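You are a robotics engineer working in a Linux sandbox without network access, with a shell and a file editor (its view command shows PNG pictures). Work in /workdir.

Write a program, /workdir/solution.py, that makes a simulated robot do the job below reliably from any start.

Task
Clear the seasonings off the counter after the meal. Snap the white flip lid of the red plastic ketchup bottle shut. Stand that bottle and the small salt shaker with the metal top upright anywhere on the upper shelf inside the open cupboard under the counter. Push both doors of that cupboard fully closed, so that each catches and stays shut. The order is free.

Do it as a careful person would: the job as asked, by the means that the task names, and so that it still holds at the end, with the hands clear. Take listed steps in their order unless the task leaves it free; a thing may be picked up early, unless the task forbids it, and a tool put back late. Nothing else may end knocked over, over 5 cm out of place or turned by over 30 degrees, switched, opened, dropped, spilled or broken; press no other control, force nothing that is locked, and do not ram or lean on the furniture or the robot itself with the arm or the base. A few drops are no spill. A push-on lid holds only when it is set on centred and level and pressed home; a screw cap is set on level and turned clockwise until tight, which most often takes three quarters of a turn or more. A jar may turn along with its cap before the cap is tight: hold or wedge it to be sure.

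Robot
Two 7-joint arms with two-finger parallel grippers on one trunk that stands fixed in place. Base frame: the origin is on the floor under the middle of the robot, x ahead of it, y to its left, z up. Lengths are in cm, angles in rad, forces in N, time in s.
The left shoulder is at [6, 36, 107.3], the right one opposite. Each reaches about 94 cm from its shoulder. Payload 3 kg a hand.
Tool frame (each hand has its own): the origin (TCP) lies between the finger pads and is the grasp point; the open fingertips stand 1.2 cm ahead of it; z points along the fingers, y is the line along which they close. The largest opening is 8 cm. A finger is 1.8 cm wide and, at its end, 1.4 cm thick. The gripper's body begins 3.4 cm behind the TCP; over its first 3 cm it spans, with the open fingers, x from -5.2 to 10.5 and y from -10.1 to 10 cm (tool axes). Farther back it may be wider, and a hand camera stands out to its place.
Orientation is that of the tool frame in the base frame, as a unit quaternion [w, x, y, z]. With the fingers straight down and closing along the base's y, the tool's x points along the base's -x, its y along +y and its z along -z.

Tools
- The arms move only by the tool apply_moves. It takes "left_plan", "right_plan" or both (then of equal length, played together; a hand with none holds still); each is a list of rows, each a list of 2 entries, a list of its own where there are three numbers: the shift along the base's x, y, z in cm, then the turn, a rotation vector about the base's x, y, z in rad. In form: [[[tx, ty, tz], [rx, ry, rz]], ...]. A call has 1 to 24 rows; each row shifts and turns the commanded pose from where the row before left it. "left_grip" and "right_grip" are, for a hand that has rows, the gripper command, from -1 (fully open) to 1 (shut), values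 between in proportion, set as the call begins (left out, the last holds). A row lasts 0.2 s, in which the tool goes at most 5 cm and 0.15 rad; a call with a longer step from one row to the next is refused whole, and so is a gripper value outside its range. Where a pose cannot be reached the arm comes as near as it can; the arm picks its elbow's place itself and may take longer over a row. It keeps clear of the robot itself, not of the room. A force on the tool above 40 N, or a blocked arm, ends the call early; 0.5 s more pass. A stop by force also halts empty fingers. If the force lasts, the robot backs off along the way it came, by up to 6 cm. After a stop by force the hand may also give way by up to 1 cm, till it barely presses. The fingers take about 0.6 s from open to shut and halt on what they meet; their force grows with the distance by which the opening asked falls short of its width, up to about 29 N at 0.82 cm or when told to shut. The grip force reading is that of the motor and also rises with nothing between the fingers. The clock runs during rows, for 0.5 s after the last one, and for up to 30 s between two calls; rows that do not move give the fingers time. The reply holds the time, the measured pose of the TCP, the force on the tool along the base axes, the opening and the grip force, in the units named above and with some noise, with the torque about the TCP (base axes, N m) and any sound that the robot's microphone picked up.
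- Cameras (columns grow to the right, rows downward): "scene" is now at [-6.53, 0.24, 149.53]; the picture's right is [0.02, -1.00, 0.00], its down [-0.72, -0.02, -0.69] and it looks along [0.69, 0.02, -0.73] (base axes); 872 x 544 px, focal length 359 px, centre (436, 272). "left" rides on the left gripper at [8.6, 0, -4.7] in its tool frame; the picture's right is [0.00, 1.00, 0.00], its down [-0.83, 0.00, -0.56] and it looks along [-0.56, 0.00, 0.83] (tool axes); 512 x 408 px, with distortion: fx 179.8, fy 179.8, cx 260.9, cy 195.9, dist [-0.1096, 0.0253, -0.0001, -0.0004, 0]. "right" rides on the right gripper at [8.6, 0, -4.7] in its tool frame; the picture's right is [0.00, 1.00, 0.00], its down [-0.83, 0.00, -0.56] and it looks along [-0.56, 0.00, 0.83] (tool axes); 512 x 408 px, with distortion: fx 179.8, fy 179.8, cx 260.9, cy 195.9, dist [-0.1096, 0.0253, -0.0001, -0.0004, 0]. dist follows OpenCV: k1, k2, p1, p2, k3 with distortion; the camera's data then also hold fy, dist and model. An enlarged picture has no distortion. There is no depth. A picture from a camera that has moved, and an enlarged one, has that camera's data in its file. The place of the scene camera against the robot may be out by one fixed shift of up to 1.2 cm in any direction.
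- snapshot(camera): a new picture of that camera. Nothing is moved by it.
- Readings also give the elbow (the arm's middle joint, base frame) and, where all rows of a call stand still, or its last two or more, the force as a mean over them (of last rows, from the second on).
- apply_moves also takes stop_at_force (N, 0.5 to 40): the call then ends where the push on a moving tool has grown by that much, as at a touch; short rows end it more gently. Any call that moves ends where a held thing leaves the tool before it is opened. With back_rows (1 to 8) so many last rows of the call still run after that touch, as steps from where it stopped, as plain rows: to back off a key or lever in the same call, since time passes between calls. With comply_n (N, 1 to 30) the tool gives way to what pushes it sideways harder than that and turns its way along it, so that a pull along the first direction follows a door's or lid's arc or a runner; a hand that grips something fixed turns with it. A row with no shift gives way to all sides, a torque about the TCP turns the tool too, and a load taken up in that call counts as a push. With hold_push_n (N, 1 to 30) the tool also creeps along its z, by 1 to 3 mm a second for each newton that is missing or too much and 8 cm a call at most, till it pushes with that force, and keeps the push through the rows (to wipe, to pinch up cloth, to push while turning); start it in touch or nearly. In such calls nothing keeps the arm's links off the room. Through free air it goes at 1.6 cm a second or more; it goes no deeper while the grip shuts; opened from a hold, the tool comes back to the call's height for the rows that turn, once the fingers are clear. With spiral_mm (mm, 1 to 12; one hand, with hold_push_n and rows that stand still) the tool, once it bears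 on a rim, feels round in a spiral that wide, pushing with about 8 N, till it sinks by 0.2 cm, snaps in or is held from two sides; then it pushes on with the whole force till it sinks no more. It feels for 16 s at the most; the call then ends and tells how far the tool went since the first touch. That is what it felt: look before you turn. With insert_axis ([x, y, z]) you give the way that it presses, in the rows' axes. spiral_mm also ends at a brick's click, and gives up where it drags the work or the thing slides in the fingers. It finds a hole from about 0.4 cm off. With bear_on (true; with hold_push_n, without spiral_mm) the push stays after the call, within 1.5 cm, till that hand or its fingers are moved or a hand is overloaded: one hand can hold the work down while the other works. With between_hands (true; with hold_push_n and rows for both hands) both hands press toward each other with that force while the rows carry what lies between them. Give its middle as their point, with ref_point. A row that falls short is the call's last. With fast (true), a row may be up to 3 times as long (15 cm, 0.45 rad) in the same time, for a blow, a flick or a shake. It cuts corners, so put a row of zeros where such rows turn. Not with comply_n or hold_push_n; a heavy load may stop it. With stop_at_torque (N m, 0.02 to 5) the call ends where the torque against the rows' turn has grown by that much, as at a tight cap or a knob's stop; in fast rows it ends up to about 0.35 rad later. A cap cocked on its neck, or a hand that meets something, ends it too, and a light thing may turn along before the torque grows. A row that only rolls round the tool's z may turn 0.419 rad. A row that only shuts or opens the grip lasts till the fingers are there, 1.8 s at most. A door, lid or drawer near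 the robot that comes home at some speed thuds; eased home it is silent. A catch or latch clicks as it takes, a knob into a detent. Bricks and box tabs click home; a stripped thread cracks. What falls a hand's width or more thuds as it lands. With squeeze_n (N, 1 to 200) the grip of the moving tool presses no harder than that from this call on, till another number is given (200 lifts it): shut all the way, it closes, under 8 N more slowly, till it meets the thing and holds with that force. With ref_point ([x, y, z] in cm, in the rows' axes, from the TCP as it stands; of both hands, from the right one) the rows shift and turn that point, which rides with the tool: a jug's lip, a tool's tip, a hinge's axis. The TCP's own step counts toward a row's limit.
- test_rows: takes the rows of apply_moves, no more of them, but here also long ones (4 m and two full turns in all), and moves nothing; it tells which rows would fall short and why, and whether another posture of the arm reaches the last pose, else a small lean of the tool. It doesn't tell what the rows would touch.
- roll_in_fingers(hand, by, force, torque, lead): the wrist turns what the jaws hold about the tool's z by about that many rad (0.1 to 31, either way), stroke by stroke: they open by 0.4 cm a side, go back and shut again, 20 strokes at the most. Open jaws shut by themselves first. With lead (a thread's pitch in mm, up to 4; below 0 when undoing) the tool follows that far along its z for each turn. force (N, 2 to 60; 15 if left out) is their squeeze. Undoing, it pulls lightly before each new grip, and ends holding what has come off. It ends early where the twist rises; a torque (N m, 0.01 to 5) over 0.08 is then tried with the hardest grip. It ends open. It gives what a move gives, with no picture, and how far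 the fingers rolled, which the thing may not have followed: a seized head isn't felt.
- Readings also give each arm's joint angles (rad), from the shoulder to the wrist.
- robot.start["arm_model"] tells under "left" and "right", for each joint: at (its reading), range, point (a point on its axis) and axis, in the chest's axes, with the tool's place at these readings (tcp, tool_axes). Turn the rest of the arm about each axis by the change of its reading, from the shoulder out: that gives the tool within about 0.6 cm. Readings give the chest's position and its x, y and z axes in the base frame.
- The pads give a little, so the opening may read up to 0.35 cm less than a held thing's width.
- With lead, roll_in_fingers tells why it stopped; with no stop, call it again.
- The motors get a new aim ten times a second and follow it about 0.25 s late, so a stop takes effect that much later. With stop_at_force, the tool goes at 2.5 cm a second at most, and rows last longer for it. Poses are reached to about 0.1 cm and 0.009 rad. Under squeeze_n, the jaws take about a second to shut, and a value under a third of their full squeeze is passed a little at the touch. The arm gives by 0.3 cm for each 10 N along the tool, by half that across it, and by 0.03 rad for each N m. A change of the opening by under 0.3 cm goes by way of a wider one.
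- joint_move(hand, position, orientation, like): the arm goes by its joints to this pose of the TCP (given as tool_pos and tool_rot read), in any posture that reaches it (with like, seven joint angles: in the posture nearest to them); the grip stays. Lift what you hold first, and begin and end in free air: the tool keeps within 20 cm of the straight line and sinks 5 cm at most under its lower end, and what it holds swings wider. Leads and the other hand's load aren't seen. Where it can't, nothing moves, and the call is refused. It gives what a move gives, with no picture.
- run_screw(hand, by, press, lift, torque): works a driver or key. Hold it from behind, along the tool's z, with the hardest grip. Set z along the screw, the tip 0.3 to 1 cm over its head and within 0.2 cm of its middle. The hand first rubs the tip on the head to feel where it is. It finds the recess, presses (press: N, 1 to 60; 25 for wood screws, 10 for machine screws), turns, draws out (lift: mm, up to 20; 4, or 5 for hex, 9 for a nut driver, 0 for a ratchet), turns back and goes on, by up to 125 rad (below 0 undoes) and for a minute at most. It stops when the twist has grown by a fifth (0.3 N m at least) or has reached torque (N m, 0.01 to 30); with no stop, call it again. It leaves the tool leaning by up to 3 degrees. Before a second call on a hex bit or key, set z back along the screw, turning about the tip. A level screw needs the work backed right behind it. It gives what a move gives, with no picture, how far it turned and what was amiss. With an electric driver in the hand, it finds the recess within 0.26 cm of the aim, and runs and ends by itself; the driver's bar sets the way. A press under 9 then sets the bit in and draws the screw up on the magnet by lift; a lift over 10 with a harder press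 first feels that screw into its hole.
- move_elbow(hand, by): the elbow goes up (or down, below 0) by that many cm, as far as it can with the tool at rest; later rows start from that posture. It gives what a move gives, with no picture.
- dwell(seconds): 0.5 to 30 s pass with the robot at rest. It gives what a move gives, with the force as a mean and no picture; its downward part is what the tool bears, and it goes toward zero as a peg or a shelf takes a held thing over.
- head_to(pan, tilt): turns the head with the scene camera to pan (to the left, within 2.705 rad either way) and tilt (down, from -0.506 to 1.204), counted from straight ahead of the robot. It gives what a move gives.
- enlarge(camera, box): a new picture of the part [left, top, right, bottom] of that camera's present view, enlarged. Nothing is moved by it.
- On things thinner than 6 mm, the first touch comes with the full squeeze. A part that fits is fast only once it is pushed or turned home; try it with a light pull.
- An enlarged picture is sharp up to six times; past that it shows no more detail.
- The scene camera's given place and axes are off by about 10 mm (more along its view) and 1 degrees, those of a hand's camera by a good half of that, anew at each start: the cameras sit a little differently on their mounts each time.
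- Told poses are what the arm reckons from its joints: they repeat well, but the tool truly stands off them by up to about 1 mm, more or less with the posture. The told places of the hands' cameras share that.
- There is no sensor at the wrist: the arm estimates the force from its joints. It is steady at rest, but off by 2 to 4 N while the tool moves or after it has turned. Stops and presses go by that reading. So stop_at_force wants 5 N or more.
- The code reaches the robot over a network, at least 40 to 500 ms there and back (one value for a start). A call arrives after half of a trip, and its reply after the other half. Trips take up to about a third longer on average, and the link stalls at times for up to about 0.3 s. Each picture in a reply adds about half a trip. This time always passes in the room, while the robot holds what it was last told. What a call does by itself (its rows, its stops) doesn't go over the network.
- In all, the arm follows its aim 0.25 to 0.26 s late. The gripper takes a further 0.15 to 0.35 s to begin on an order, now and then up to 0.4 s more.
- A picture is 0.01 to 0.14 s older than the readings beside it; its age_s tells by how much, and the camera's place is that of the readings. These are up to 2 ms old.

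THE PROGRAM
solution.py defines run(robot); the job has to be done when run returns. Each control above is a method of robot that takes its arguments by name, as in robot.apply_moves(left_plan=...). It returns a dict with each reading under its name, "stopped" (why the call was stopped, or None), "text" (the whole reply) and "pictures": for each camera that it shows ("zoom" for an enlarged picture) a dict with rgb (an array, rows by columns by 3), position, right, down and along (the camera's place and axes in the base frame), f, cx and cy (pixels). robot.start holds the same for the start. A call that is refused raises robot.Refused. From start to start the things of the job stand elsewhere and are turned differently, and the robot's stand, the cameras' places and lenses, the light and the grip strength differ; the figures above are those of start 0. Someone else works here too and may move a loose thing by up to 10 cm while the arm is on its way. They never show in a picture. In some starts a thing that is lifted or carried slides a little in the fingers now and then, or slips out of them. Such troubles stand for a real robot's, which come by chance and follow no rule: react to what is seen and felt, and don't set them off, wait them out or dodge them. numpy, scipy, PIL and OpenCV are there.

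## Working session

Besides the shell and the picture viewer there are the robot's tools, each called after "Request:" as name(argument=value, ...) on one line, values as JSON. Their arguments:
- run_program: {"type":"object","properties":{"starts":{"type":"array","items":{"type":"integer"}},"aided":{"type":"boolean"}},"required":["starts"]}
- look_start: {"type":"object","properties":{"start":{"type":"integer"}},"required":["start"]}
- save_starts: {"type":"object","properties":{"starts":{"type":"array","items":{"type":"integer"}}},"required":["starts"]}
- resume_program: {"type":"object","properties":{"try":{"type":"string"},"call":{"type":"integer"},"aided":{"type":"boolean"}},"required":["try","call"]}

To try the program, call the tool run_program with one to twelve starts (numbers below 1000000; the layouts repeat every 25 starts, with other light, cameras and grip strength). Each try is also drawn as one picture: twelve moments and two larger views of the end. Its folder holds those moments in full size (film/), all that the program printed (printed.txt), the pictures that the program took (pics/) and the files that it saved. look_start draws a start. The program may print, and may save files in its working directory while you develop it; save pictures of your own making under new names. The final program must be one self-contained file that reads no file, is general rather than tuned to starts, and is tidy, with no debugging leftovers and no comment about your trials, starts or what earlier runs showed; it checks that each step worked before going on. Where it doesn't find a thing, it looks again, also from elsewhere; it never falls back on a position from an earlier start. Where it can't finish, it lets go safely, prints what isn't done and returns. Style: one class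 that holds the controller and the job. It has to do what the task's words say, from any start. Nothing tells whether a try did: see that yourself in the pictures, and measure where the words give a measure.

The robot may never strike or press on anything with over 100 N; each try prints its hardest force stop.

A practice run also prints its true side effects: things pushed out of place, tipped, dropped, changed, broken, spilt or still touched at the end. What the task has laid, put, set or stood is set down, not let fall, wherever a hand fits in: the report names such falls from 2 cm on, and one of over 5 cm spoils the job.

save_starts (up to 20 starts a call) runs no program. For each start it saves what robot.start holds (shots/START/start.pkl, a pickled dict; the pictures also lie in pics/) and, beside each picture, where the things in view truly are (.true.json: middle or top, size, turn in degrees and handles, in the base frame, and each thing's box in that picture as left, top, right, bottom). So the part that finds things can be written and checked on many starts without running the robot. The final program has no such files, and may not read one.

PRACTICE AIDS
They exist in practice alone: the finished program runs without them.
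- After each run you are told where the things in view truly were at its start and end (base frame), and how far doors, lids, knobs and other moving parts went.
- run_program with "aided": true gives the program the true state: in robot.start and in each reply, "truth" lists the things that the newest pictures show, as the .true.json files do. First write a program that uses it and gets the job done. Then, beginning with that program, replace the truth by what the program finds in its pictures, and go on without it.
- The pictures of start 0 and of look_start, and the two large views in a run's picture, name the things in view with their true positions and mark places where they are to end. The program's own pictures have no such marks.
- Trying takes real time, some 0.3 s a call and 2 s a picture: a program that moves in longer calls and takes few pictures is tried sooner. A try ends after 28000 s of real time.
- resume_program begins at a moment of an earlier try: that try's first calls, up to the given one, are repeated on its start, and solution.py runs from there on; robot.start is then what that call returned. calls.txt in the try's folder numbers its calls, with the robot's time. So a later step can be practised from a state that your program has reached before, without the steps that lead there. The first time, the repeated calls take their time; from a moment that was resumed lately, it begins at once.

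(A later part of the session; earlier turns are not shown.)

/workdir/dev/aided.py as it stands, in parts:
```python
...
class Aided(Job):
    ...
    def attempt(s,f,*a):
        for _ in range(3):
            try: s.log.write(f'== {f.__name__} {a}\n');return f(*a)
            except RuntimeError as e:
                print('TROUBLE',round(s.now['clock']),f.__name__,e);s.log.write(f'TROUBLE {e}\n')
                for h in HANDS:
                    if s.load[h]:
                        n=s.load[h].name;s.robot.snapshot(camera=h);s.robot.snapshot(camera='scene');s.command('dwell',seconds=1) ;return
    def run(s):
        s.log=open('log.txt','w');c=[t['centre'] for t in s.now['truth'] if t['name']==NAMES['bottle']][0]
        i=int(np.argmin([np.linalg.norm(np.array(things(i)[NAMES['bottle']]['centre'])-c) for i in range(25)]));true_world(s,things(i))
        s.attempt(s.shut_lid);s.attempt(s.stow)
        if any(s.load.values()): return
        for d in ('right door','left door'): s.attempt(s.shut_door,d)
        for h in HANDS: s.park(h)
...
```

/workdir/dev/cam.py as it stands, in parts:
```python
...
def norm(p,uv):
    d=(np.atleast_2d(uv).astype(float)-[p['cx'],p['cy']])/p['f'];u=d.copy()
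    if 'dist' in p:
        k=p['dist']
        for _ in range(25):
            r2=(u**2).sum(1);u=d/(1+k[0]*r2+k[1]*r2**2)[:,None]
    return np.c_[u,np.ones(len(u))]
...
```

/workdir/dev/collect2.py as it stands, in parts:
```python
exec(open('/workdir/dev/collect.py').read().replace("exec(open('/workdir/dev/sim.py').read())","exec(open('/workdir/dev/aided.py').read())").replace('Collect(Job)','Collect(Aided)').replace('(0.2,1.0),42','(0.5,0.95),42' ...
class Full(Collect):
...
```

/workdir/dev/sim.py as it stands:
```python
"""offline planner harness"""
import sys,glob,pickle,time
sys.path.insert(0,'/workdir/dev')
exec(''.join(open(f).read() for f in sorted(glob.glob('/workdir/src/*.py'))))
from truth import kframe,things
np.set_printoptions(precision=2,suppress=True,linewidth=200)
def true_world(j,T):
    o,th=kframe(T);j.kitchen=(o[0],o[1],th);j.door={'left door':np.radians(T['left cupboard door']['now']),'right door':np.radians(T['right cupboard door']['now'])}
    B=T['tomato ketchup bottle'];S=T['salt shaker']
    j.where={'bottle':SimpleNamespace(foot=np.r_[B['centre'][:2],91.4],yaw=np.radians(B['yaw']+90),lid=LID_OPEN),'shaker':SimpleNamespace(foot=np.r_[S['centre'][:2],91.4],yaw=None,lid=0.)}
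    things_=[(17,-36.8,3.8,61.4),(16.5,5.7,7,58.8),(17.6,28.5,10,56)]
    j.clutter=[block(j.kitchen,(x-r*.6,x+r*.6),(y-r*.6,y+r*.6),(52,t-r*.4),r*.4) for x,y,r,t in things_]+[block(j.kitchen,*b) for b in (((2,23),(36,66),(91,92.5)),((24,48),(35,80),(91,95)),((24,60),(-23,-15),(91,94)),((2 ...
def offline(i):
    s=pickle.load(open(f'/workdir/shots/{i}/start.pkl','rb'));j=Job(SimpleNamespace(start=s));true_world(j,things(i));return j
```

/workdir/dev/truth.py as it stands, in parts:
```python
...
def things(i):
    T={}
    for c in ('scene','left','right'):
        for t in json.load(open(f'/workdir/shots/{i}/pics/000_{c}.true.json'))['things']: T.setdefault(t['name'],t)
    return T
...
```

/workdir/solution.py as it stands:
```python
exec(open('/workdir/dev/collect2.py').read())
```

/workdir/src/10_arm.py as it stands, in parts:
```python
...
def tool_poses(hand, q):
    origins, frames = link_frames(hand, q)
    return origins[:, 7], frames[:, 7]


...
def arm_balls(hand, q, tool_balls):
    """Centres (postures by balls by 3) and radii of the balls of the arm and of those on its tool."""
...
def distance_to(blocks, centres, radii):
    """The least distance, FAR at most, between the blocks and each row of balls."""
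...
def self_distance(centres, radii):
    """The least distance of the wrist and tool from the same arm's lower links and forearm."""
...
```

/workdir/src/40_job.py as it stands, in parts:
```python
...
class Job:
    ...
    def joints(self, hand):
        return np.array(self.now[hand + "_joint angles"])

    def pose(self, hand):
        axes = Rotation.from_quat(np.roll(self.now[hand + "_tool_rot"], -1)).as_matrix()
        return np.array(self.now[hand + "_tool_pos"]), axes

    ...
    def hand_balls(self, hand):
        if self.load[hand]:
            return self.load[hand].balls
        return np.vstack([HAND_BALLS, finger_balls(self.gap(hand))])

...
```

Request:
run_program(starts=[111,112,113,114,115,116,117,118,119,120], aided=true)

```text
start 111: the program ran to its end; ended at 305 s after 170 calls; force stops 0; side effects: none; picture: runs/015_start111/film.png
truly, at the start (base frame, cm): tomato ketchup bottle flip lid middle [81.0, 36.9, 113.0], turned to 100.0 degrees (shut 0.0, open 150.0); tomato ketchup bottle middle [81.1, 39.7, 101.2], turned 178.0 degrees; salt shaker middle [60.7, 26.1, 95.8], turned 72.0 degrees; left cupboard door middle [45.1, 24.7, 51.3], turned to 20.0 degrees (shut 0.0, open 108.0); right cupboard door middle [82.4, -35.0, 51.3], turned to 90.0 degrees (shut 0.0, open 108.0); kitchen scale tare button middle [59.7, 56.1, 93.3], slid to -0.0 (shut 0.0, open 0.2); tea towel middle [38.1, 53.6, 91.7], its own corners [[41.2, 37.2, 91.5], [41.7, 37.5, 91.7], [40.9, 38.2, 91.8], [40.6, 38.2, 91.9]], 26% lying open
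truly, at the end (base frame, cm): tomato ketchup bottle middle [82.3, 11.1, 62.0], turned 122.0 degrees; salt shaker middle [73.3, 15.8, 56.7], turned 52.0 degrees; left cupboard door middle [51.4, 29.5, 51.3], turned to -0.0 degrees (shut 0.0, open 108.0); right cupboard door middle [83.6, -2.8, 51.3], turned to -0.0 degrees (shut 0.0, open 108.0); trivet middle [19.1, 78.5, 92.3], turned -45.0 degrees; tea towel middle [38.1, 53.6, 91.7], its own corners [[41.2, 37.2, 91.5], [41.7, 37.5, 91.7], [40.9, 38.2, 91.8], [40.6, 38.2, 91.9]], 26% lying open; oven glove middle [47.9, 86.3, 92.8], turned 50.0 degrees
truly, parts that move: tomato ketchup bottle flip lid turns from 0 (shut) to 150 (open) degrees: 100 at the start, -0 to 100 on the way, -0 at the end; left cupboard door turns from 0 (shut) to 108 (open) degrees: 20 at the start, -0 to 54.7 on the way, -0 at the end; right cupboard door turns from 0 (shut) to 108 (open) degrees: 90 at the start, -0 to 90 on the way, -0 at the end; kitchen scale tare button slides from 0 (shut) to 2 (open) mm: -0 at the start, -0 to -0 on the way, -0 at the end; dial turns from 0 (shut) to 355 (open) degrees: 0 at the start, 0 to 0 on the way, 0 at the end

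start 112: the program ran to its end; ended at 277 s after 161 calls; force stops 0; side effects: none; picture: runs/015_start112/film.png
truly, at the start (base frame, cm): tomato ketchup bottle flip lid middle [92.1, 24.6, 113.0], turned to 100.0 degrees (shut 0.0, open 150.0); tomato ketchup bottle middle [92.1, 21.9, 101.2], turned 1.0 degrees; salt shaker middle [79.4, 27.5, 95.8], turned -104.0 degrees; left cupboard door middle [59.3, 55.5, 51.3], turned to 20.0 degrees (shut 0.0, open 108.0); right cupboard door middle [43.5, -13.0, 51.3], turned to 90.0 degrees (shut 0.0, open 108.0)
truly, at the end (base frame, cm): tomato ketchup bottle middle [75.7, 8.9, 62.0], turned 68.0 degrees; salt shaker middle [74.1, 18.7, 56.7], turned -97.0 degrees; left cupboard door middle [67.2, 54.5, 51.3], turned to -0.0 degrees (shut 0.0, open 108.0); right cupboard door middle [67.2, 8.9, 51.3], turned to -0.0 degrees (shut 0.0, open 108.0)
truly, parts that move: tomato ketchup bottle flip lid turns from 0 (shut) to 150 (open) degrees: 100 at the start, -0 to 100 on the way, -0 at the end; left cupboard door turns from 0 (shut) to 108 (open) degrees: 20 at the start, -0 to 20 on the way, -0 at the end; right cupboard door turns from 0 (shut) to 108 (open) degrees: 90 at the start, -0 to 90 on the way, -0 at the end; kitchen scale tare button slides from 0 (shut) to 2 (open) mm: -0 at the start, -0 to -0 on the way, -0 at the end; dial turns from 0 (shut) to 355 (open) degrees: 0 at the start, 0 to 0 on the way, 0 at the end

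start 113: the program ran to its end; ended at 328 s after 150 calls; force stops 0; side effects: none; picture: runs/015_start113/film.png
truly, at the start (base frame, cm): tomato ketchup bottle flip lid middle [77.5, 39.0, 113.0], turned to 100.0 degrees (shut 0.0, open 150.0); tomato ketchup bottle middle [79.2, 41.1, 101.2], turned 142.0 degrees; salt shaker middle [91.8, 26.0, 95.8], turned 36.0 degrees; left cupboard door middle [64.3, 40.5, 51.3], turned to 20.0 degrees (shut 0.0, open 108.0); right cupboard door middle [48.5, -28.0, 51.3], turned to 90.0 degrees (shut 0.0, open 108.0)
truly, at the end (base frame, cm): salt shaker middle [79.1, 8.1, 56.7], turned 24.0 degrees; left cupboard door middle [72.2, 39.5, 51.3], turned to -0.0 degrees (shut 0.0, open 108.0); right cupboard door middle [72.2, -6.1, 51.3], turned to -0.0 degrees (shut 0.0, open 108.0)
truly, parts that move: tomato ketchup bottle flip lid turns from 0 (shut) to 150 (open) degrees: 100 at the start, -0 to 100 on the way, -0 at the end; left cupboard door turns from 0 (shut) to 108 (open) degrees: 20 at the start, -0 to 20 on the way, -0 at the end; right cupboard door turns from 0 (shut) to 108 (open) degrees: 90 at the start, -0 to 90 on the way, -0 at the end; kitchen scale tare button slides from 0 (shut) to 2 (open) mm: -0 at the start, -0 to -0 on the way, -0 at the end

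start 114: the program ran to its end; ended at 317 s after 167 calls; force stops 0; side effects: none; picture: runs/015_start114/film.png
truly, at the start (base frame, cm): tomato ketchup bottle flip lid middle [74.9, 37.8, 113.0], turned to 100.0 degrees (shut 0.0, open 150.0); tomato ketchup bottle middle [77.6, 37.6, 101.2], turned 85.0 degrees; salt shaker middle [86.1, -1.7, 95.8], turned -29.0 degrees; left cupboard door middle [38.0, 24.7, 51.3], turned to 20.0 degrees (shut 0.0, open 108.0); right cupboard door middle [75.3, -35.0, 51.3], turned to 90.0 degrees (shut 0.0, open 108.0)
truly, at the end (base frame, cm): salt shaker middle [69.1, 14.0, 56.7], turned 38.0 degrees; left cupboard door middle [44.3, 29.5, 51.3], turned to -0.0 degrees (shut 0.0, open 108.0); right cupboard door middle [76.6, -2.8, 51.3], turned to -0.0 degrees (shut 0.0, open 108.0); trivet middle [12.0, 78.5, 92.3], turned -45.0 degrees; oven glove middle [40.8, 86.3, 92.8], turned 50.0 degrees; tea towel middle [31.0, 53.6, 91.7], its own corners [[34.1, 37.2, 91.5], [34.6, 37.5, 91.7], [33.9, 38.2, 91.8], [33.6, 38.2, 91.9]], 26% lying open
truly, parts that move: tomato ketchup bottle flip lid turns from 0 (shut) to 150 (open) degrees: 100 at the start, -0 to 100 on the way, -0 at the end; left cupboard door turns from 0 (shut) to 108 (open) degrees: 20 at the start, -0 to 48.9 on the way, -0 at the end; right cupboard door turns from 0 (shut) to 108 (open) degrees: 90 at the start, -0 to 90 on the way, -0 at the end; kitchen scale tare button slides from 0 (shut) to 2 (open) mm: -0 at the start, -0 to -0 on the way, -0 at the end; dial turns from 0 (shut) to 355 (open) degrees: 0 at the start, 0 to 0 on the way, 0 at the end

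start 115: the program ran to its end; ended at 320 s after 185 calls; force stops 0; side effects: none; picture: runs/015_start115/film.png
truly, at the start (base frame, cm): tomato ketchup bottle flip lid middle [87.7, 11.0, 113.0], turned to 100.0 degrees (shut 0.0, open 150.0); tomato ketchup bottle middle [89.9, 9.4, 101.2], turned 53.0 degrees; salt shaker middle [66.7, -44.3, 95.8], turned 167.0 degrees; left cupboard door middle [54.3, 10.5, 51.3], turned to 20.0 degrees (shut 0.0, open 108.0); right cupboard door middle [38.5, -58.0, 51.3], turned to 90.0 degrees (shut 0.0, open 108.0)
truly, at the end (base frame, cm): salt shaker middle [69.2, -43.8, 56.7], turned -167.0 degrees; left cupboard door middle [45.8, 15.6, 51.3], turned to 45.2 degrees (shut 0.0, open 108.0); right cupboard door middle [62.2, -36.1, 51.3], turned to -0.0 degrees (shut 0.0, open 108.0)
truly, parts that move: tomato ketchup bottle flip lid turns from 0 (shut) to 150 (open) degrees: 100 at the start, -0 to 100 on the way, -0 at the end; left cupboard door turns from 0 (shut) to 108 (open) degrees: 20 at the start, 20 to 45.2 on the way, 45.2 at the end; right cupboard door turns from 0 (shut) to 108 (open) degrees: 90 at the start, -0 to 90 on the way, -0 at the end; kitchen scale tare button slides from 0 (shut) to 2 (open) mm: -0 at the start, -0 to -0 on the way, -0 at the end; top drawer slides from 0 (shut) to 475 (open) mm: 0 at the start, 0 to 0 on the way, 0 at the end
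TROUBLE 303 shut_door the right arm refused a move (it found no way there; nothing moved)
TROUBLE 307 shut_door the right arm refused a move (it found no way there; nothing moved)
TROUBLE 312 shut_door the right arm refused a move (it found no way there; nothing moved)

start 116: the program ran to its end; ended at 133 s after 78 calls; force stops 0; side effects: salt tipped; picture: runs/015_start116/film.png
truly, at the start (base frame, cm): tomato ketchup bottle flip lid middle [42.3, 85.4, 113.0], turned to 100.0 degrees (shut 0.0, open 150.0); tomato ketchup bottle middle [45.0, 85.7, 101.2], turned 96.0 degrees; top cupboard shelf top [33.3, 101.0, 52.3], turned 0.0 degrees; salt shaker middle [33.1, 92.8, 95.8], turned -25.0 degrees; left cupboard door middle [9.5, 64.3, 51.3], turned to 20.0 degrees (shut 0.0, open 108.0); right cupboard door middle [78.0, 48.5, 51.3], turned to 90.0 degrees (shut 0.0, open 108.0)
truly, at the end (base frame, cm): tomato ketchup bottle flip lid middle [45.0, 85.7, 111.4], turned to -0.0 degrees (shut 0.0, open 150.0); tomato ketchup bottle middle [45.0, 85.7, 101.2], turned 96.0 degrees; top cupboard shelf top [33.3, 101.0, 52.3], turned 0.0 degrees; salt shaker middle [18.1, 84.2, 93.3], turned -65.0 degrees; left cupboard door middle [9.5, 64.3, 51.3], turned to 20.0 degrees (shut 0.0, open 108.0); right cupboard door middle [78.0, 48.5, 51.3], turned to 90.0 degrees (shut 0.0, open 108.0); tea towel middle [-16.0, 79.9, 91.7], its own corners [[-2.2, 70.4, 91.5], [-2.1, 71.0, 91.7], [-3.1, 71.0, 91.8], [-3.3, 70.7, 91.9]], 26% lying open; kitchen scale middle [-8.0, 105.5, 92.3], turned 0.0 degrees
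truly, parts that move: tomato ketchup bottle flip lid turns from 0 (shut) to 150 (open) degrees: 100 at the start, -0 to 100 on the way, -0 at the end; left cupboard door turns from 0 (shut) to 108 (open) degrees: 20 at the start, 20 to 20 on the way, 20 at the end; right cupboard door turns from 0 (shut) to 108 (open) degrees: 90 at the start, 90 to 90 on the way, 90 at the end; kitchen scale tare button slides from 0 (shut) to 2 (open) mm: -0 at the start, -0 to -0 on the way, -0 at the end; dial turns from 0 (shut) to 355 (open) degrees: 0 at the start, 0 to 0 on the way, 0 at the end
TROUBLE 130 stow the left hand did not arrive (stopped in row 13 (left hand): the held thing left the tool; the commanded pose is now the measured one)

start 117: the program ran to its end; ended at 320 s after 168 calls; force stops 0; side effects: none; picture: runs/015_start117/film.png
truly, at the start (base frame, cm): tomato ketchup bottle flip lid middle [50.4, 49.8, 113.0], turned to 100.0 degrees (shut 0.0, open 150.0); tomato ketchup bottle middle [47.8, 50.6, 101.2], turned -108.0 degrees; salt shaker middle [78.5, 40.6, 95.8], turned -72.0 degrees; left cupboard door middle [38.0, 31.8, 51.3], turned to 20.0 degrees (shut 0.0, open 108.0); right cupboard door middle [75.3, -27.9, 51.3], turned to 90.0 degrees (shut 0.0, open 108.0); tea towel middle [31.0, 60.7, 91.7], its own corners [[34.1, 44.3, 91.5], [34.6, 44.6, 91.7], [33.8, 45.3, 91.8], [33.5, 45.3, 91.9]], 26% lying open
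truly, at the end (base frame, cm): salt shaker middle [69.0, 21.2, 56.7], turned -94.0 degrees; left cupboard door middle [44.3, 36.5, 51.3], turned to -0.0 degrees (shut 0.0, open 108.0); right cupboard door middle [76.6, 4.4, 51.3], turned to -0.0 degrees (shut 0.0, open 108.0)
truly, parts that move: tomato ketchup bottle flip lid turns from 0 (shut) to 150 (open) degrees: 100 at the start, -0 to 100 on the way, -0 at the end; left cupboard door turns from 0 (shut) to 108 (open) degrees: 20 at the start, -0 to 45.3 on the way, -0 at the end; right cupboard door turns from 0 (shut) to 108 (open) degrees: 90 at the start, -0 to 90 on the way, -0 at the end; kitchen scale tare button slides from 0 (shut) to 2 (open) mm: -0 at the start, -0 to -0 on the way, -0 at the end; dial turns from 0 (shut) to 355 (open) degrees: 0 at the start, 0 to 0 on the way, 0 at the end
TROUBLE 140 stow no route for carrying the bottle
TROUBLE 140 stow no route for carrying the bottle
TROUBLE 277 shut_door the right arm refused a move (it found no way there; nothing moved)

start 118: the program ran to its end; ended at 262 s after 155 calls; force stops 0; side effects: none; picture: runs/015_start118/film.png
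truly, at the start (base frame, cm): tomato ketchup bottle flip lid middle [48.8, 62.3, 113.0], turned to 100.0 degrees (shut 0.0, open 150.0); tomato ketchup bottle middle [47.4, 59.9, 101.2], turned -29.0 degrees; top cupboard shelf top [66.7, 83.2, 52.3], turned -45.0 degrees; salt shaker middle [68.6, 43.0, 95.8], turned -35.0 degrees; left cupboard door middle [23.9, 74.2, 51.3], turned to 20.0 degrees (shut 0.0, open 108.0); right cupboard door middle [61.2, 14.5, 51.3], turned to 90.0 degrees (shut 0.0, open 108.0)
truly, at the end (base frame, cm): salt shaker middle [55.8, 63.5, 56.7], turned -28.0 degrees; left cupboard door middle [30.2, 79.0, 51.3], turned to -0.0 degrees (shut 0.0, open 108.0); right cupboard door middle [62.4, 46.7, 51.3], turned to -0.0 degrees (shut 0.0, open 108.0)
truly, parts that move: tomato ketchup bottle flip lid turns from 0 (shut) to 150 (open) degrees: 100 at the start, -0 to 100 on the way, -0 at the end; left cupboard door turns from 0 (shut) to 108 (open) degrees: 20 at the start, -0 to 20 on the way, -0 at the end; right cupboard door turns from 0 (shut) to 108 (open) degrees: 90 at the start, -0 to 90 on the way, -0 at the end; kitchen scale tare button slides from 0 (shut) to 2 (open) mm: -0 at the start, -0 to -0 on the way, -0 at the end; top drawer slides from 0 (shut) to 475 (open) mm: 0 at the start, 0 to 0 on the way, 0 at the end

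start 119: the program ran to its end; ended at 419 s after 183 calls; force stops 0; side effects: none; picture: runs/015_start119/film.png
truly, at the start (base frame, cm): tomato ketchup bottle flip lid middle [60.4, 22.6, 113.0], turned to 100.0 degrees (shut 0.0, open 150.0); tomato ketchup bottle middle [63.0, 23.4, 101.2], turned 107.0 degrees; top cupboard shelf top [87.9, 19.6, 52.3], turned -45.0 degrees; salt shaker middle [89.4, 8.2, 95.8], turned 130.0 degrees; left cupboard door middle [45.1, 10.5, 51.3], turned to 20.0 degrees (shut 0.0, open 108.0); right cupboard door middle [82.4, -49.1, 51.3], turned to 90.0 degrees (shut 0.0, open 108.0)
truly, at the end (base frame, cm): salt shaker middle [76.9, -2.2, 56.7], turned 155.0 degrees; left cupboard door middle [51.4, 15.3, 51.3], turned to -0.0 degrees (shut 0.0, open 108.0); right cupboard door middle [83.6, -16.9, 51.3], turned to -0.0 degrees (shut 0.0, open 108.0)
truly, parts that move: tomato ketchup bottle flip lid turns from 0 (shut) to 150 (open) degrees: 100 at the start, -0 to 100 on the way, -0 at the end; left cupboard door turns from 0 (shut) to 108 (open) degrees: 20 at the start, -0 to 53.7 on the way, -0 at the end; right cupboard door turns from 0 (shut) to 108 (open) degrees: 90 at the start, -0 to 90 on the way, -0 at the end; kitchen scale tare button slides from 0 (shut) to 2 (open) mm: -0 at the start, -0 to -0 on the way, -0 at the end; dial turns from 0 (shut) to 355 (open) degrees: 0 at the start, 0 to 0 on the way, 0 at the end

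start 120: the program ran to its end; ended at 386 s after 173 calls; force stops 0; side effects: none; picture: runs/015_start120/film.png
truly, at the start (base frame, cm): tomato ketchup bottle flip lid middle [92.1, -7.3, 113.0], turned to 100.0 degrees (shut 0.0, open 150.0); tomato ketchup bottle middle [90.2, -5.4, 101.2], turned -135.0 degrees; salt shaker middle [75.5, -12.0, 95.8], turned 109.0 degrees; left cupboard door middle [59.3, -4.5, 51.3], turned to 20.0 degrees (shut 0.0, open 108.0); right cupboard door middle [43.5, -73.0, 51.3], turned to 90.0 degrees (shut 0.0, open 108.0)
truly, at the end (base frame, cm): tomato ketchup bottle middle [76.0, -48.2, 62.0], turned -166.0 degrees; salt shaker middle [74.3, -58.4, 56.7], turned 69.0 degrees; left cupboard door middle [67.2, -5.5, 51.3], turned to -0.0 degrees (shut 0.0, open 108.0); right cupboard door middle [67.2, -51.1, 51.3], turned to -0.0 degrees (shut 0.0, open 108.0)
truly, parts that move: tomato ketchup bottle flip lid turns from 0 (shut) to 150 (open) degrees: 100 at the start, -0 to 100 on the way, -0 at the end; left cupboard door turns from 0 (shut) to 108 (open) degrees: 20 at the start, -0 to 20 on the way, -0 at the end; right cupboard door turns from 0 (shut) to 108 (open) degrees: 90 at the start, -0 to 90 on the way, -0 at the end; kitchen scale tare button slides from 0 (shut) to 2 (open) mm: -0 at the start, -0 to -0 on the way, -0 at the end; dial turns from 0 (shut) to 355 (open) degrees: 0 at the start, 0 to 0 on the way, 0 at the end
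```

```bash
cd /workdir; tail -7 runs/015_start116/log.txt | cut -c1-220; grep -B3 -A2 TROUBLE runs/015_start115/log.txt | cut -c1-120 | head -24; tail -12 runs/015_start115/calls.txt; grep -B3 -A2 "TROUBLE the right" runs/015_start117/log.txt | cut -c1-120; ls runs/015_start115 runs/015_start115/film
```

```text
 119.8 joint l p[27.71, 96.97, 102.1] gap 7.99 F[4.5, -0.7, 7.7]   | b[45.0, 85.7, 101.2] tilt 0 s[33.1, 92.8, 95.8] tilt 0 [-0.0, 20.0, 90.0]
 122.5 apply l p[33.04, 92.83, 98.04] gap 7.99 F[3.0, -1.5, 8.6]   | b[45.0, 85.7, 101.2] tilt 0 s[33.1, 92.8, 95.8] tilt 0 [-0.0, 20.0, 90.0]
 124.8 apply l p[33.08, 92.82, 98.03] gap 3.52 F[3.6, -1.6, 9.0]   | b[45.0, 85.7, 101.2] tilt 0 s[33.1, 92.8, 95.8] tilt 0 [-0.0, 20.0, 90.0]
 126.3 apply l p[33.11, 92.78, 100.54] gap 3.52 F[4.3, -1.1, 7.3]   | b[45.0, 85.7, 101.2] tilt 0 s[33.1, 92.8, 98.3] tilt 0 [-0.0, 20.0, 90.0]
 129.7 apply l p[14.78, 81.03, 100.44] gap 0.0 F[3.0, 0.5, 7.4]  stopped in row 13 (left hand): the held thing left the tool; the comma | b[45.0, 85.7, 101.2] tilt 0 s[18.1, 84.2, 93.3] tilt 93 [-0.0, 20.0, 90.0]
TROUBLE the left hand did not arrive (stopped in row 13 (left hand): the held thing left the tool; the commanded pose is now the measured one)
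 132.9 dwell r p[50.01, -27.07, 146.26] gap 8.01 F[0.1, -0.6, -2.9]   | b[45.0, 85.7, 101.2] tilt 0 s[18.1, 84.2, 93.3] tilt 93 [-0.0, 20.0, 90.0]
 299.8 joint r p[48.59, -23.59, 102.09] gap 0.0 F[-1.1, -2.0, -0.4]   | b[70.8, -21.3, 62.0] tilt 0 s[69.2, -43.8, 56.7]
 301.7 joint r p[23.1, 14.27, 104.37] gap 0.0 F[-1.7, -4.3, -0.9]   | b[70.8, -21.3, 62.0] tilt 0 s[69.2, -43.8, 56.7] t
 303.2 joint r p[27.68, 13.67, 94.78] gap 0.0 F[-1.3, -4.5, -0.3]   | b[70.8, -21.3, 62.0] tilt 0 s[69.2, -43.8, 56.7] t
TROUBLE the right arm refused a move (it found no way there; nothing moved)
== shut_door ('left door',)
 307.1 joint r p[30.16, 14.71, 91.24] gap 0.0 F[-2.4, -4.6, 0.3]   | b[70.8, -21.3, 62.0] tilt 0 s[69.2, -43.8, 56.7] ti
TROUBLE the right arm refused a move (it found no way there; nothing moved)
== shut_door ('left door',)
 310.5 joint r p[39.31, 13.78, 96.47] gap 0.0 F[0.2, -3.3, -0.6]   | b[70.8, -21.3, 62.0] tilt 0 s[69.2, -43.8, 56.7] ti
 311.7 joint r p[37.69, 14.86, 93.94] gap 0.0 F[-1.6, -4.7, 1.0]   | b[70.8, -21.3, 62.0] tilt 0 s[69.2, -43.8, 56.7] ti
TROUBLE the right arm refused a move (it found no way there; nothing moved)
 314.5 joint r p[63.91, -19.66, 111.2] gap 0.0 F[0.0, -1.9, -0.3]   | b[70.8, -21.3, 62.0] tilt 0 s[69.2, -43.8, 56.7] t
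 317.4 joint r p[55.39, -61.21, 129.37] gap 0.0 F[0.5, -3.1, -0.9]   | b[70.8, -21.3, 62.0] tilt 0 s[69.2, -43.8, 56.7] 
165 297.1 s joint_move
166 299.8 s joint_move
167 301.7 s joint_move
168 303.2 s joint_move
169 307.1 s joint_move
170 310.5 s joint_move
171 311.7 s joint_move
172 312.1 s snapshot
173 314.5 s joint_move
174 317.4 s joint_move
175 320.0 s joint_move
176 320.1 s snapshot
 273.7 joint r p[19.11, -26.65, 100.12] gap 0.0 F[-2.6, -2.4, 3.3]   | b[77.8, 15.6, 62.0] tilt 0 s[69.0, 21.2, 56.7] ti
 275.5 joint r p[20.84, -14.59, 86.9] gap 0.0 F[-0.9, -2.3, 4.1]   | b[77.8, 15.6, 62.0] tilt 0 s[69.0, 21.2, 56.7] tilt
 276.9 joint r p[21.41, -5.96, 82.02] gap 0.0 F[-3.8, -2.4, 3.5]   | b[77.8, 15.6, 62.0] tilt 0 s[69.0, 21.2, 56.7] tilt
TROUBLE the right arm refused a move (it found no way there; nothing moved)
== shut_door ('left door',)
 279.7 joint r p[19.98, -2.83, 88.96] gap 0.0 F[-1.9, -0.9, 5.6]   | b[77.8, 15.6, 62.0] tilt 0 s[69.0, 21.2, 56.7] tilt
runs/015_start115:
calls.txt
data.pkl
film
film.png
log.txt
pics
printed.txt
solution.py

runs/015_start115/film:
00_0s.png
01_18s.png
02_41s.png
03_59s.png
04_76s.png
05_109s.png
06_129s.png
07_162s.png
08_191s.png
09_228s.png
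10_288s.png
11_320s.png
```

View /workdir/runs/015_start115/film.png

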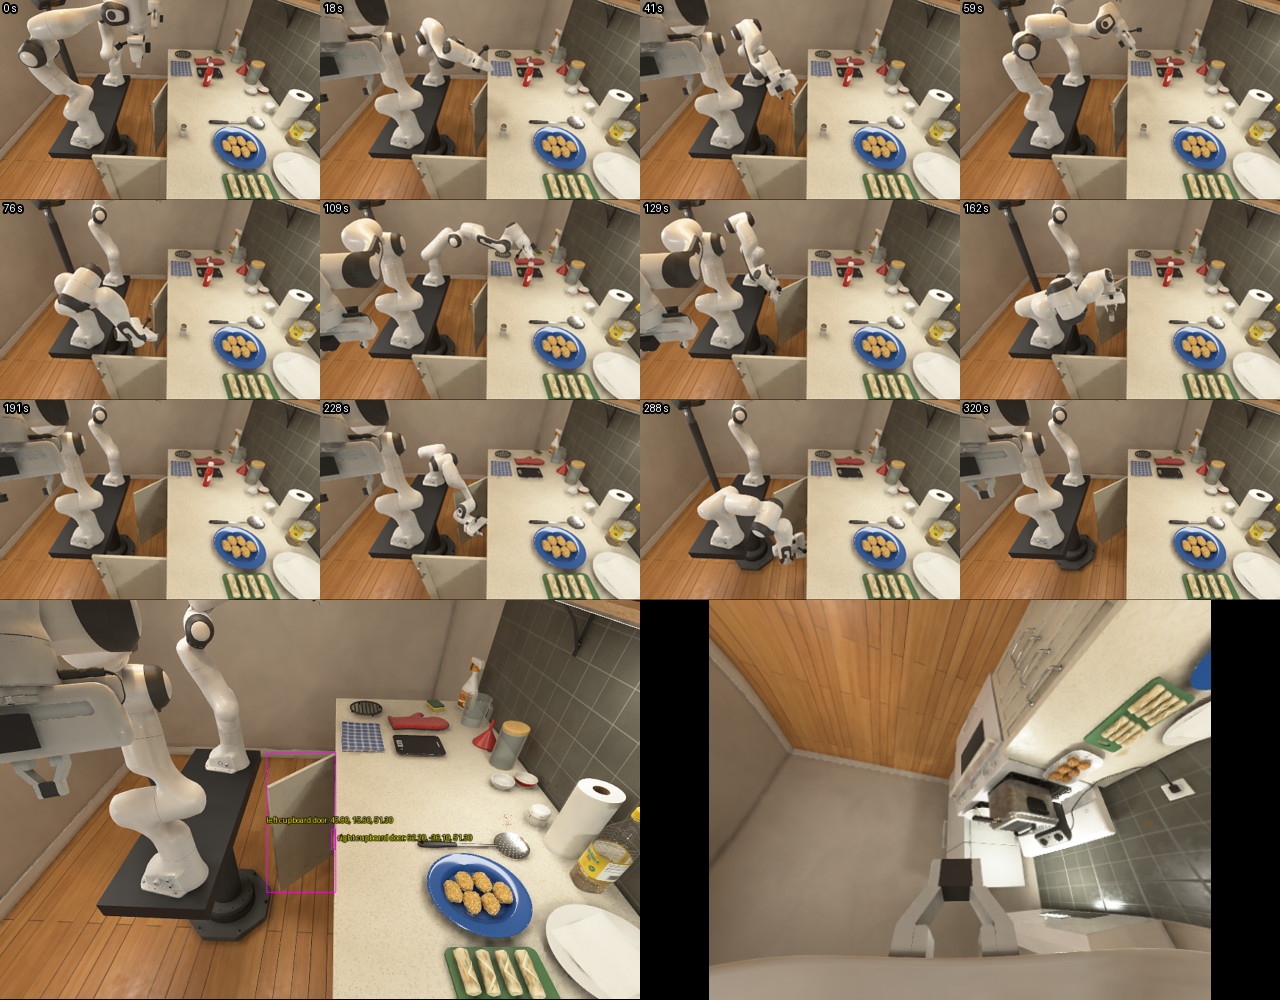

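```bash
cd /workdir; cat > dev/refuse.py <<'EOF'
exec(open('/workdir/dev/aided.py').read())
class R(Aided):
    def swing_arm(s,hand,q,splits=2):
        try: Job.swing_arm(s,hand,q,0)
        except RuntimeError as e:
            c,r=arm_balls(hand,q,s.hand_balls(hand));o=HANDS[1-HANDS.index(hand)];c2,r2=arm_balls(o,s.joints(o),OPEN_HAND)
            d=[distance_to([b],c[0][5:,None],np.zeros(1))-r[5:] for b in OWN_BLOCKS]
            print('REFUSED',splits,'from',s.joints(hand),'to',q,'tcp',tool_poses(hand,q)[0],'self',self_distance(c,r),'own',[(round(float(x.min()),1),int(x.argmin())+5) for x in d],'other',(np.linalg.norm(c[0][:,None]-c2[0],axis=2)-r[:,None]-r2).min())
            p,a=s.pose(hand);P,A=tool_poses(hand,q)
            n=12;row=[((P[0]-p)/n).tolist(),(Rotation.from_matrix(A[0]@a.T).as_rotvec()/n).tolist()]
            print(s.robot.test_rows(**{hand+'_plan':[row]*n})['text'][:500])
            if not splits: raise
            s.swing_arm(hand,(s.joints(hand)+q)/2,splits-1);s.swing_arm(hand,q,splits-1)
    def run(s):
        s.log=open('log.txt','w');true_world(s,things(15));s.door={'left door':np.radians(45.2),'right door':0.};s.where={};s.parked={'left'}
        s.attempt(s.shut_door,'left door')
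def run(robot): R(robot).run()
EOF
echo "exec(open('/workdir/dev/refuse.py').read())" > solution.py
```

```text
(no output)
```

Request:
resume_program(try="015_start115", call=168, aided=true)

```text
start 115: the program ran to its end; ended at 341 s after 16 calls; force stops 0; side effects: none; picture: runs/016_start115/film.png
truly, at the start (base frame, cm): tomato ketchup bottle flip lid middle [87.7, 11.0, 113.0], turned to 100.0 degrees (shut 0.0, open 150.0); tomato ketchup bottle middle [89.9, 9.4, 101.2], turned 53.0 degrees; salt shaker middle [66.7, -44.3, 95.8], turned 167.0 degrees; left cupboard door middle [54.3, 10.5, 51.3], turned to 20.0 degrees (shut 0.0, open 108.0); right cupboard door middle [38.5, -58.0, 51.3], turned to 90.0 degrees (shut 0.0, open 108.0)
truly, at the end (base frame, cm): tomato ketchup bottle flip lid middle [70.8, -21.3, 72.3], turned to -0.0 degrees (shut 0.0, open 150.0); tomato ketchup bottle middle [70.8, -21.3, 62.0], turned 35.0 degrees; salt shaker middle [69.2, -43.8, 56.7], turned -167.0 degrees; left cupboard door middle [62.2, 9.5, 51.3], turned to -0.0 degrees (shut 0.0, open 108.0); right cupboard door middle [62.2, -36.1, 51.3], turned to -0.0 degrees (shut 0.0, open 108.0); tea towel middle [69.9, 36.0, 91.7], its own corners [[60.4, 22.2, 91.5], [61.0, 22.1, 91.7], [61.0, 23.1, 91.8], [60.7, 23.2, 91.9]], 26% lying open
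truly, parts that move: tomato ketchup bottle flip lid turns from 0 (shut) to 150 (open) degrees: 100 at the start, -0 to 100 on the way, -0 at the end; left cupboard door turns from 0 (shut) to 108 (open) degrees: 20 at the start, -0 to 45.2 on the way, -0 at the end; right cupboard door turns from 0 (shut) to 108 (open) degrees: 90 at the start, -0 to 90 on the way, -0 at the end; top drawer slides from 0 (shut) to 475 (open) mm: 0 at the start, 0 to 0 on the way, 0 at the end
REFUSED 2 from [ 0.94  0.66  0.36  1.48 -0.41  1.89  0.6 ] to [ 0.81  0.68  0.62  1.79 -1.02  1.61  0.9 ] tcp [[31.06 13.88 88.25]] self [12.29] own [(1.4, 5), (1.4, 5), (1.4, 5), (1.4, 5)] other -1.009861183166504
right hand would fall short: row 10, 11, 12 (row 10: the arm would meet the other arm; short by 0.4 cm and 0.035 rad; no clear posture reaches the last pose from here; it does with the tool turned by [0.017, 0.192, -0.175] rad about the base axes)
REFUSED 1 from [ 0.94  0.66  0.36  1.48 -0.41  1.89  0.6 ] to [ 0.88  0.67  0.49  1.64 -0.72  1.75  0.75] tcp [[31.43 12.13 91.06]] self [11.18] own [(1.4, 5), (1.4, 5), (1.4, 5), (1.4, 5)] other 1.4168115615844732
every row is in reach
REFUSED 0 from [ 0.94  0.66  0.36  1.48 -0.41  1.89  0.6 ] to [ 0.91  0.67  0.42  1.56 -0.56  1.82  0.68] tcp [[30.88 11.92 92.82]] self [10.68] own [(1.4, 5), (1.4, 5), (1.4, 5), (1.4, 5)] other 2.024986839294434
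every row is in reach
TROUBLE 307 shut_door the right arm refused a move (it found no way there; nothing moved)
```

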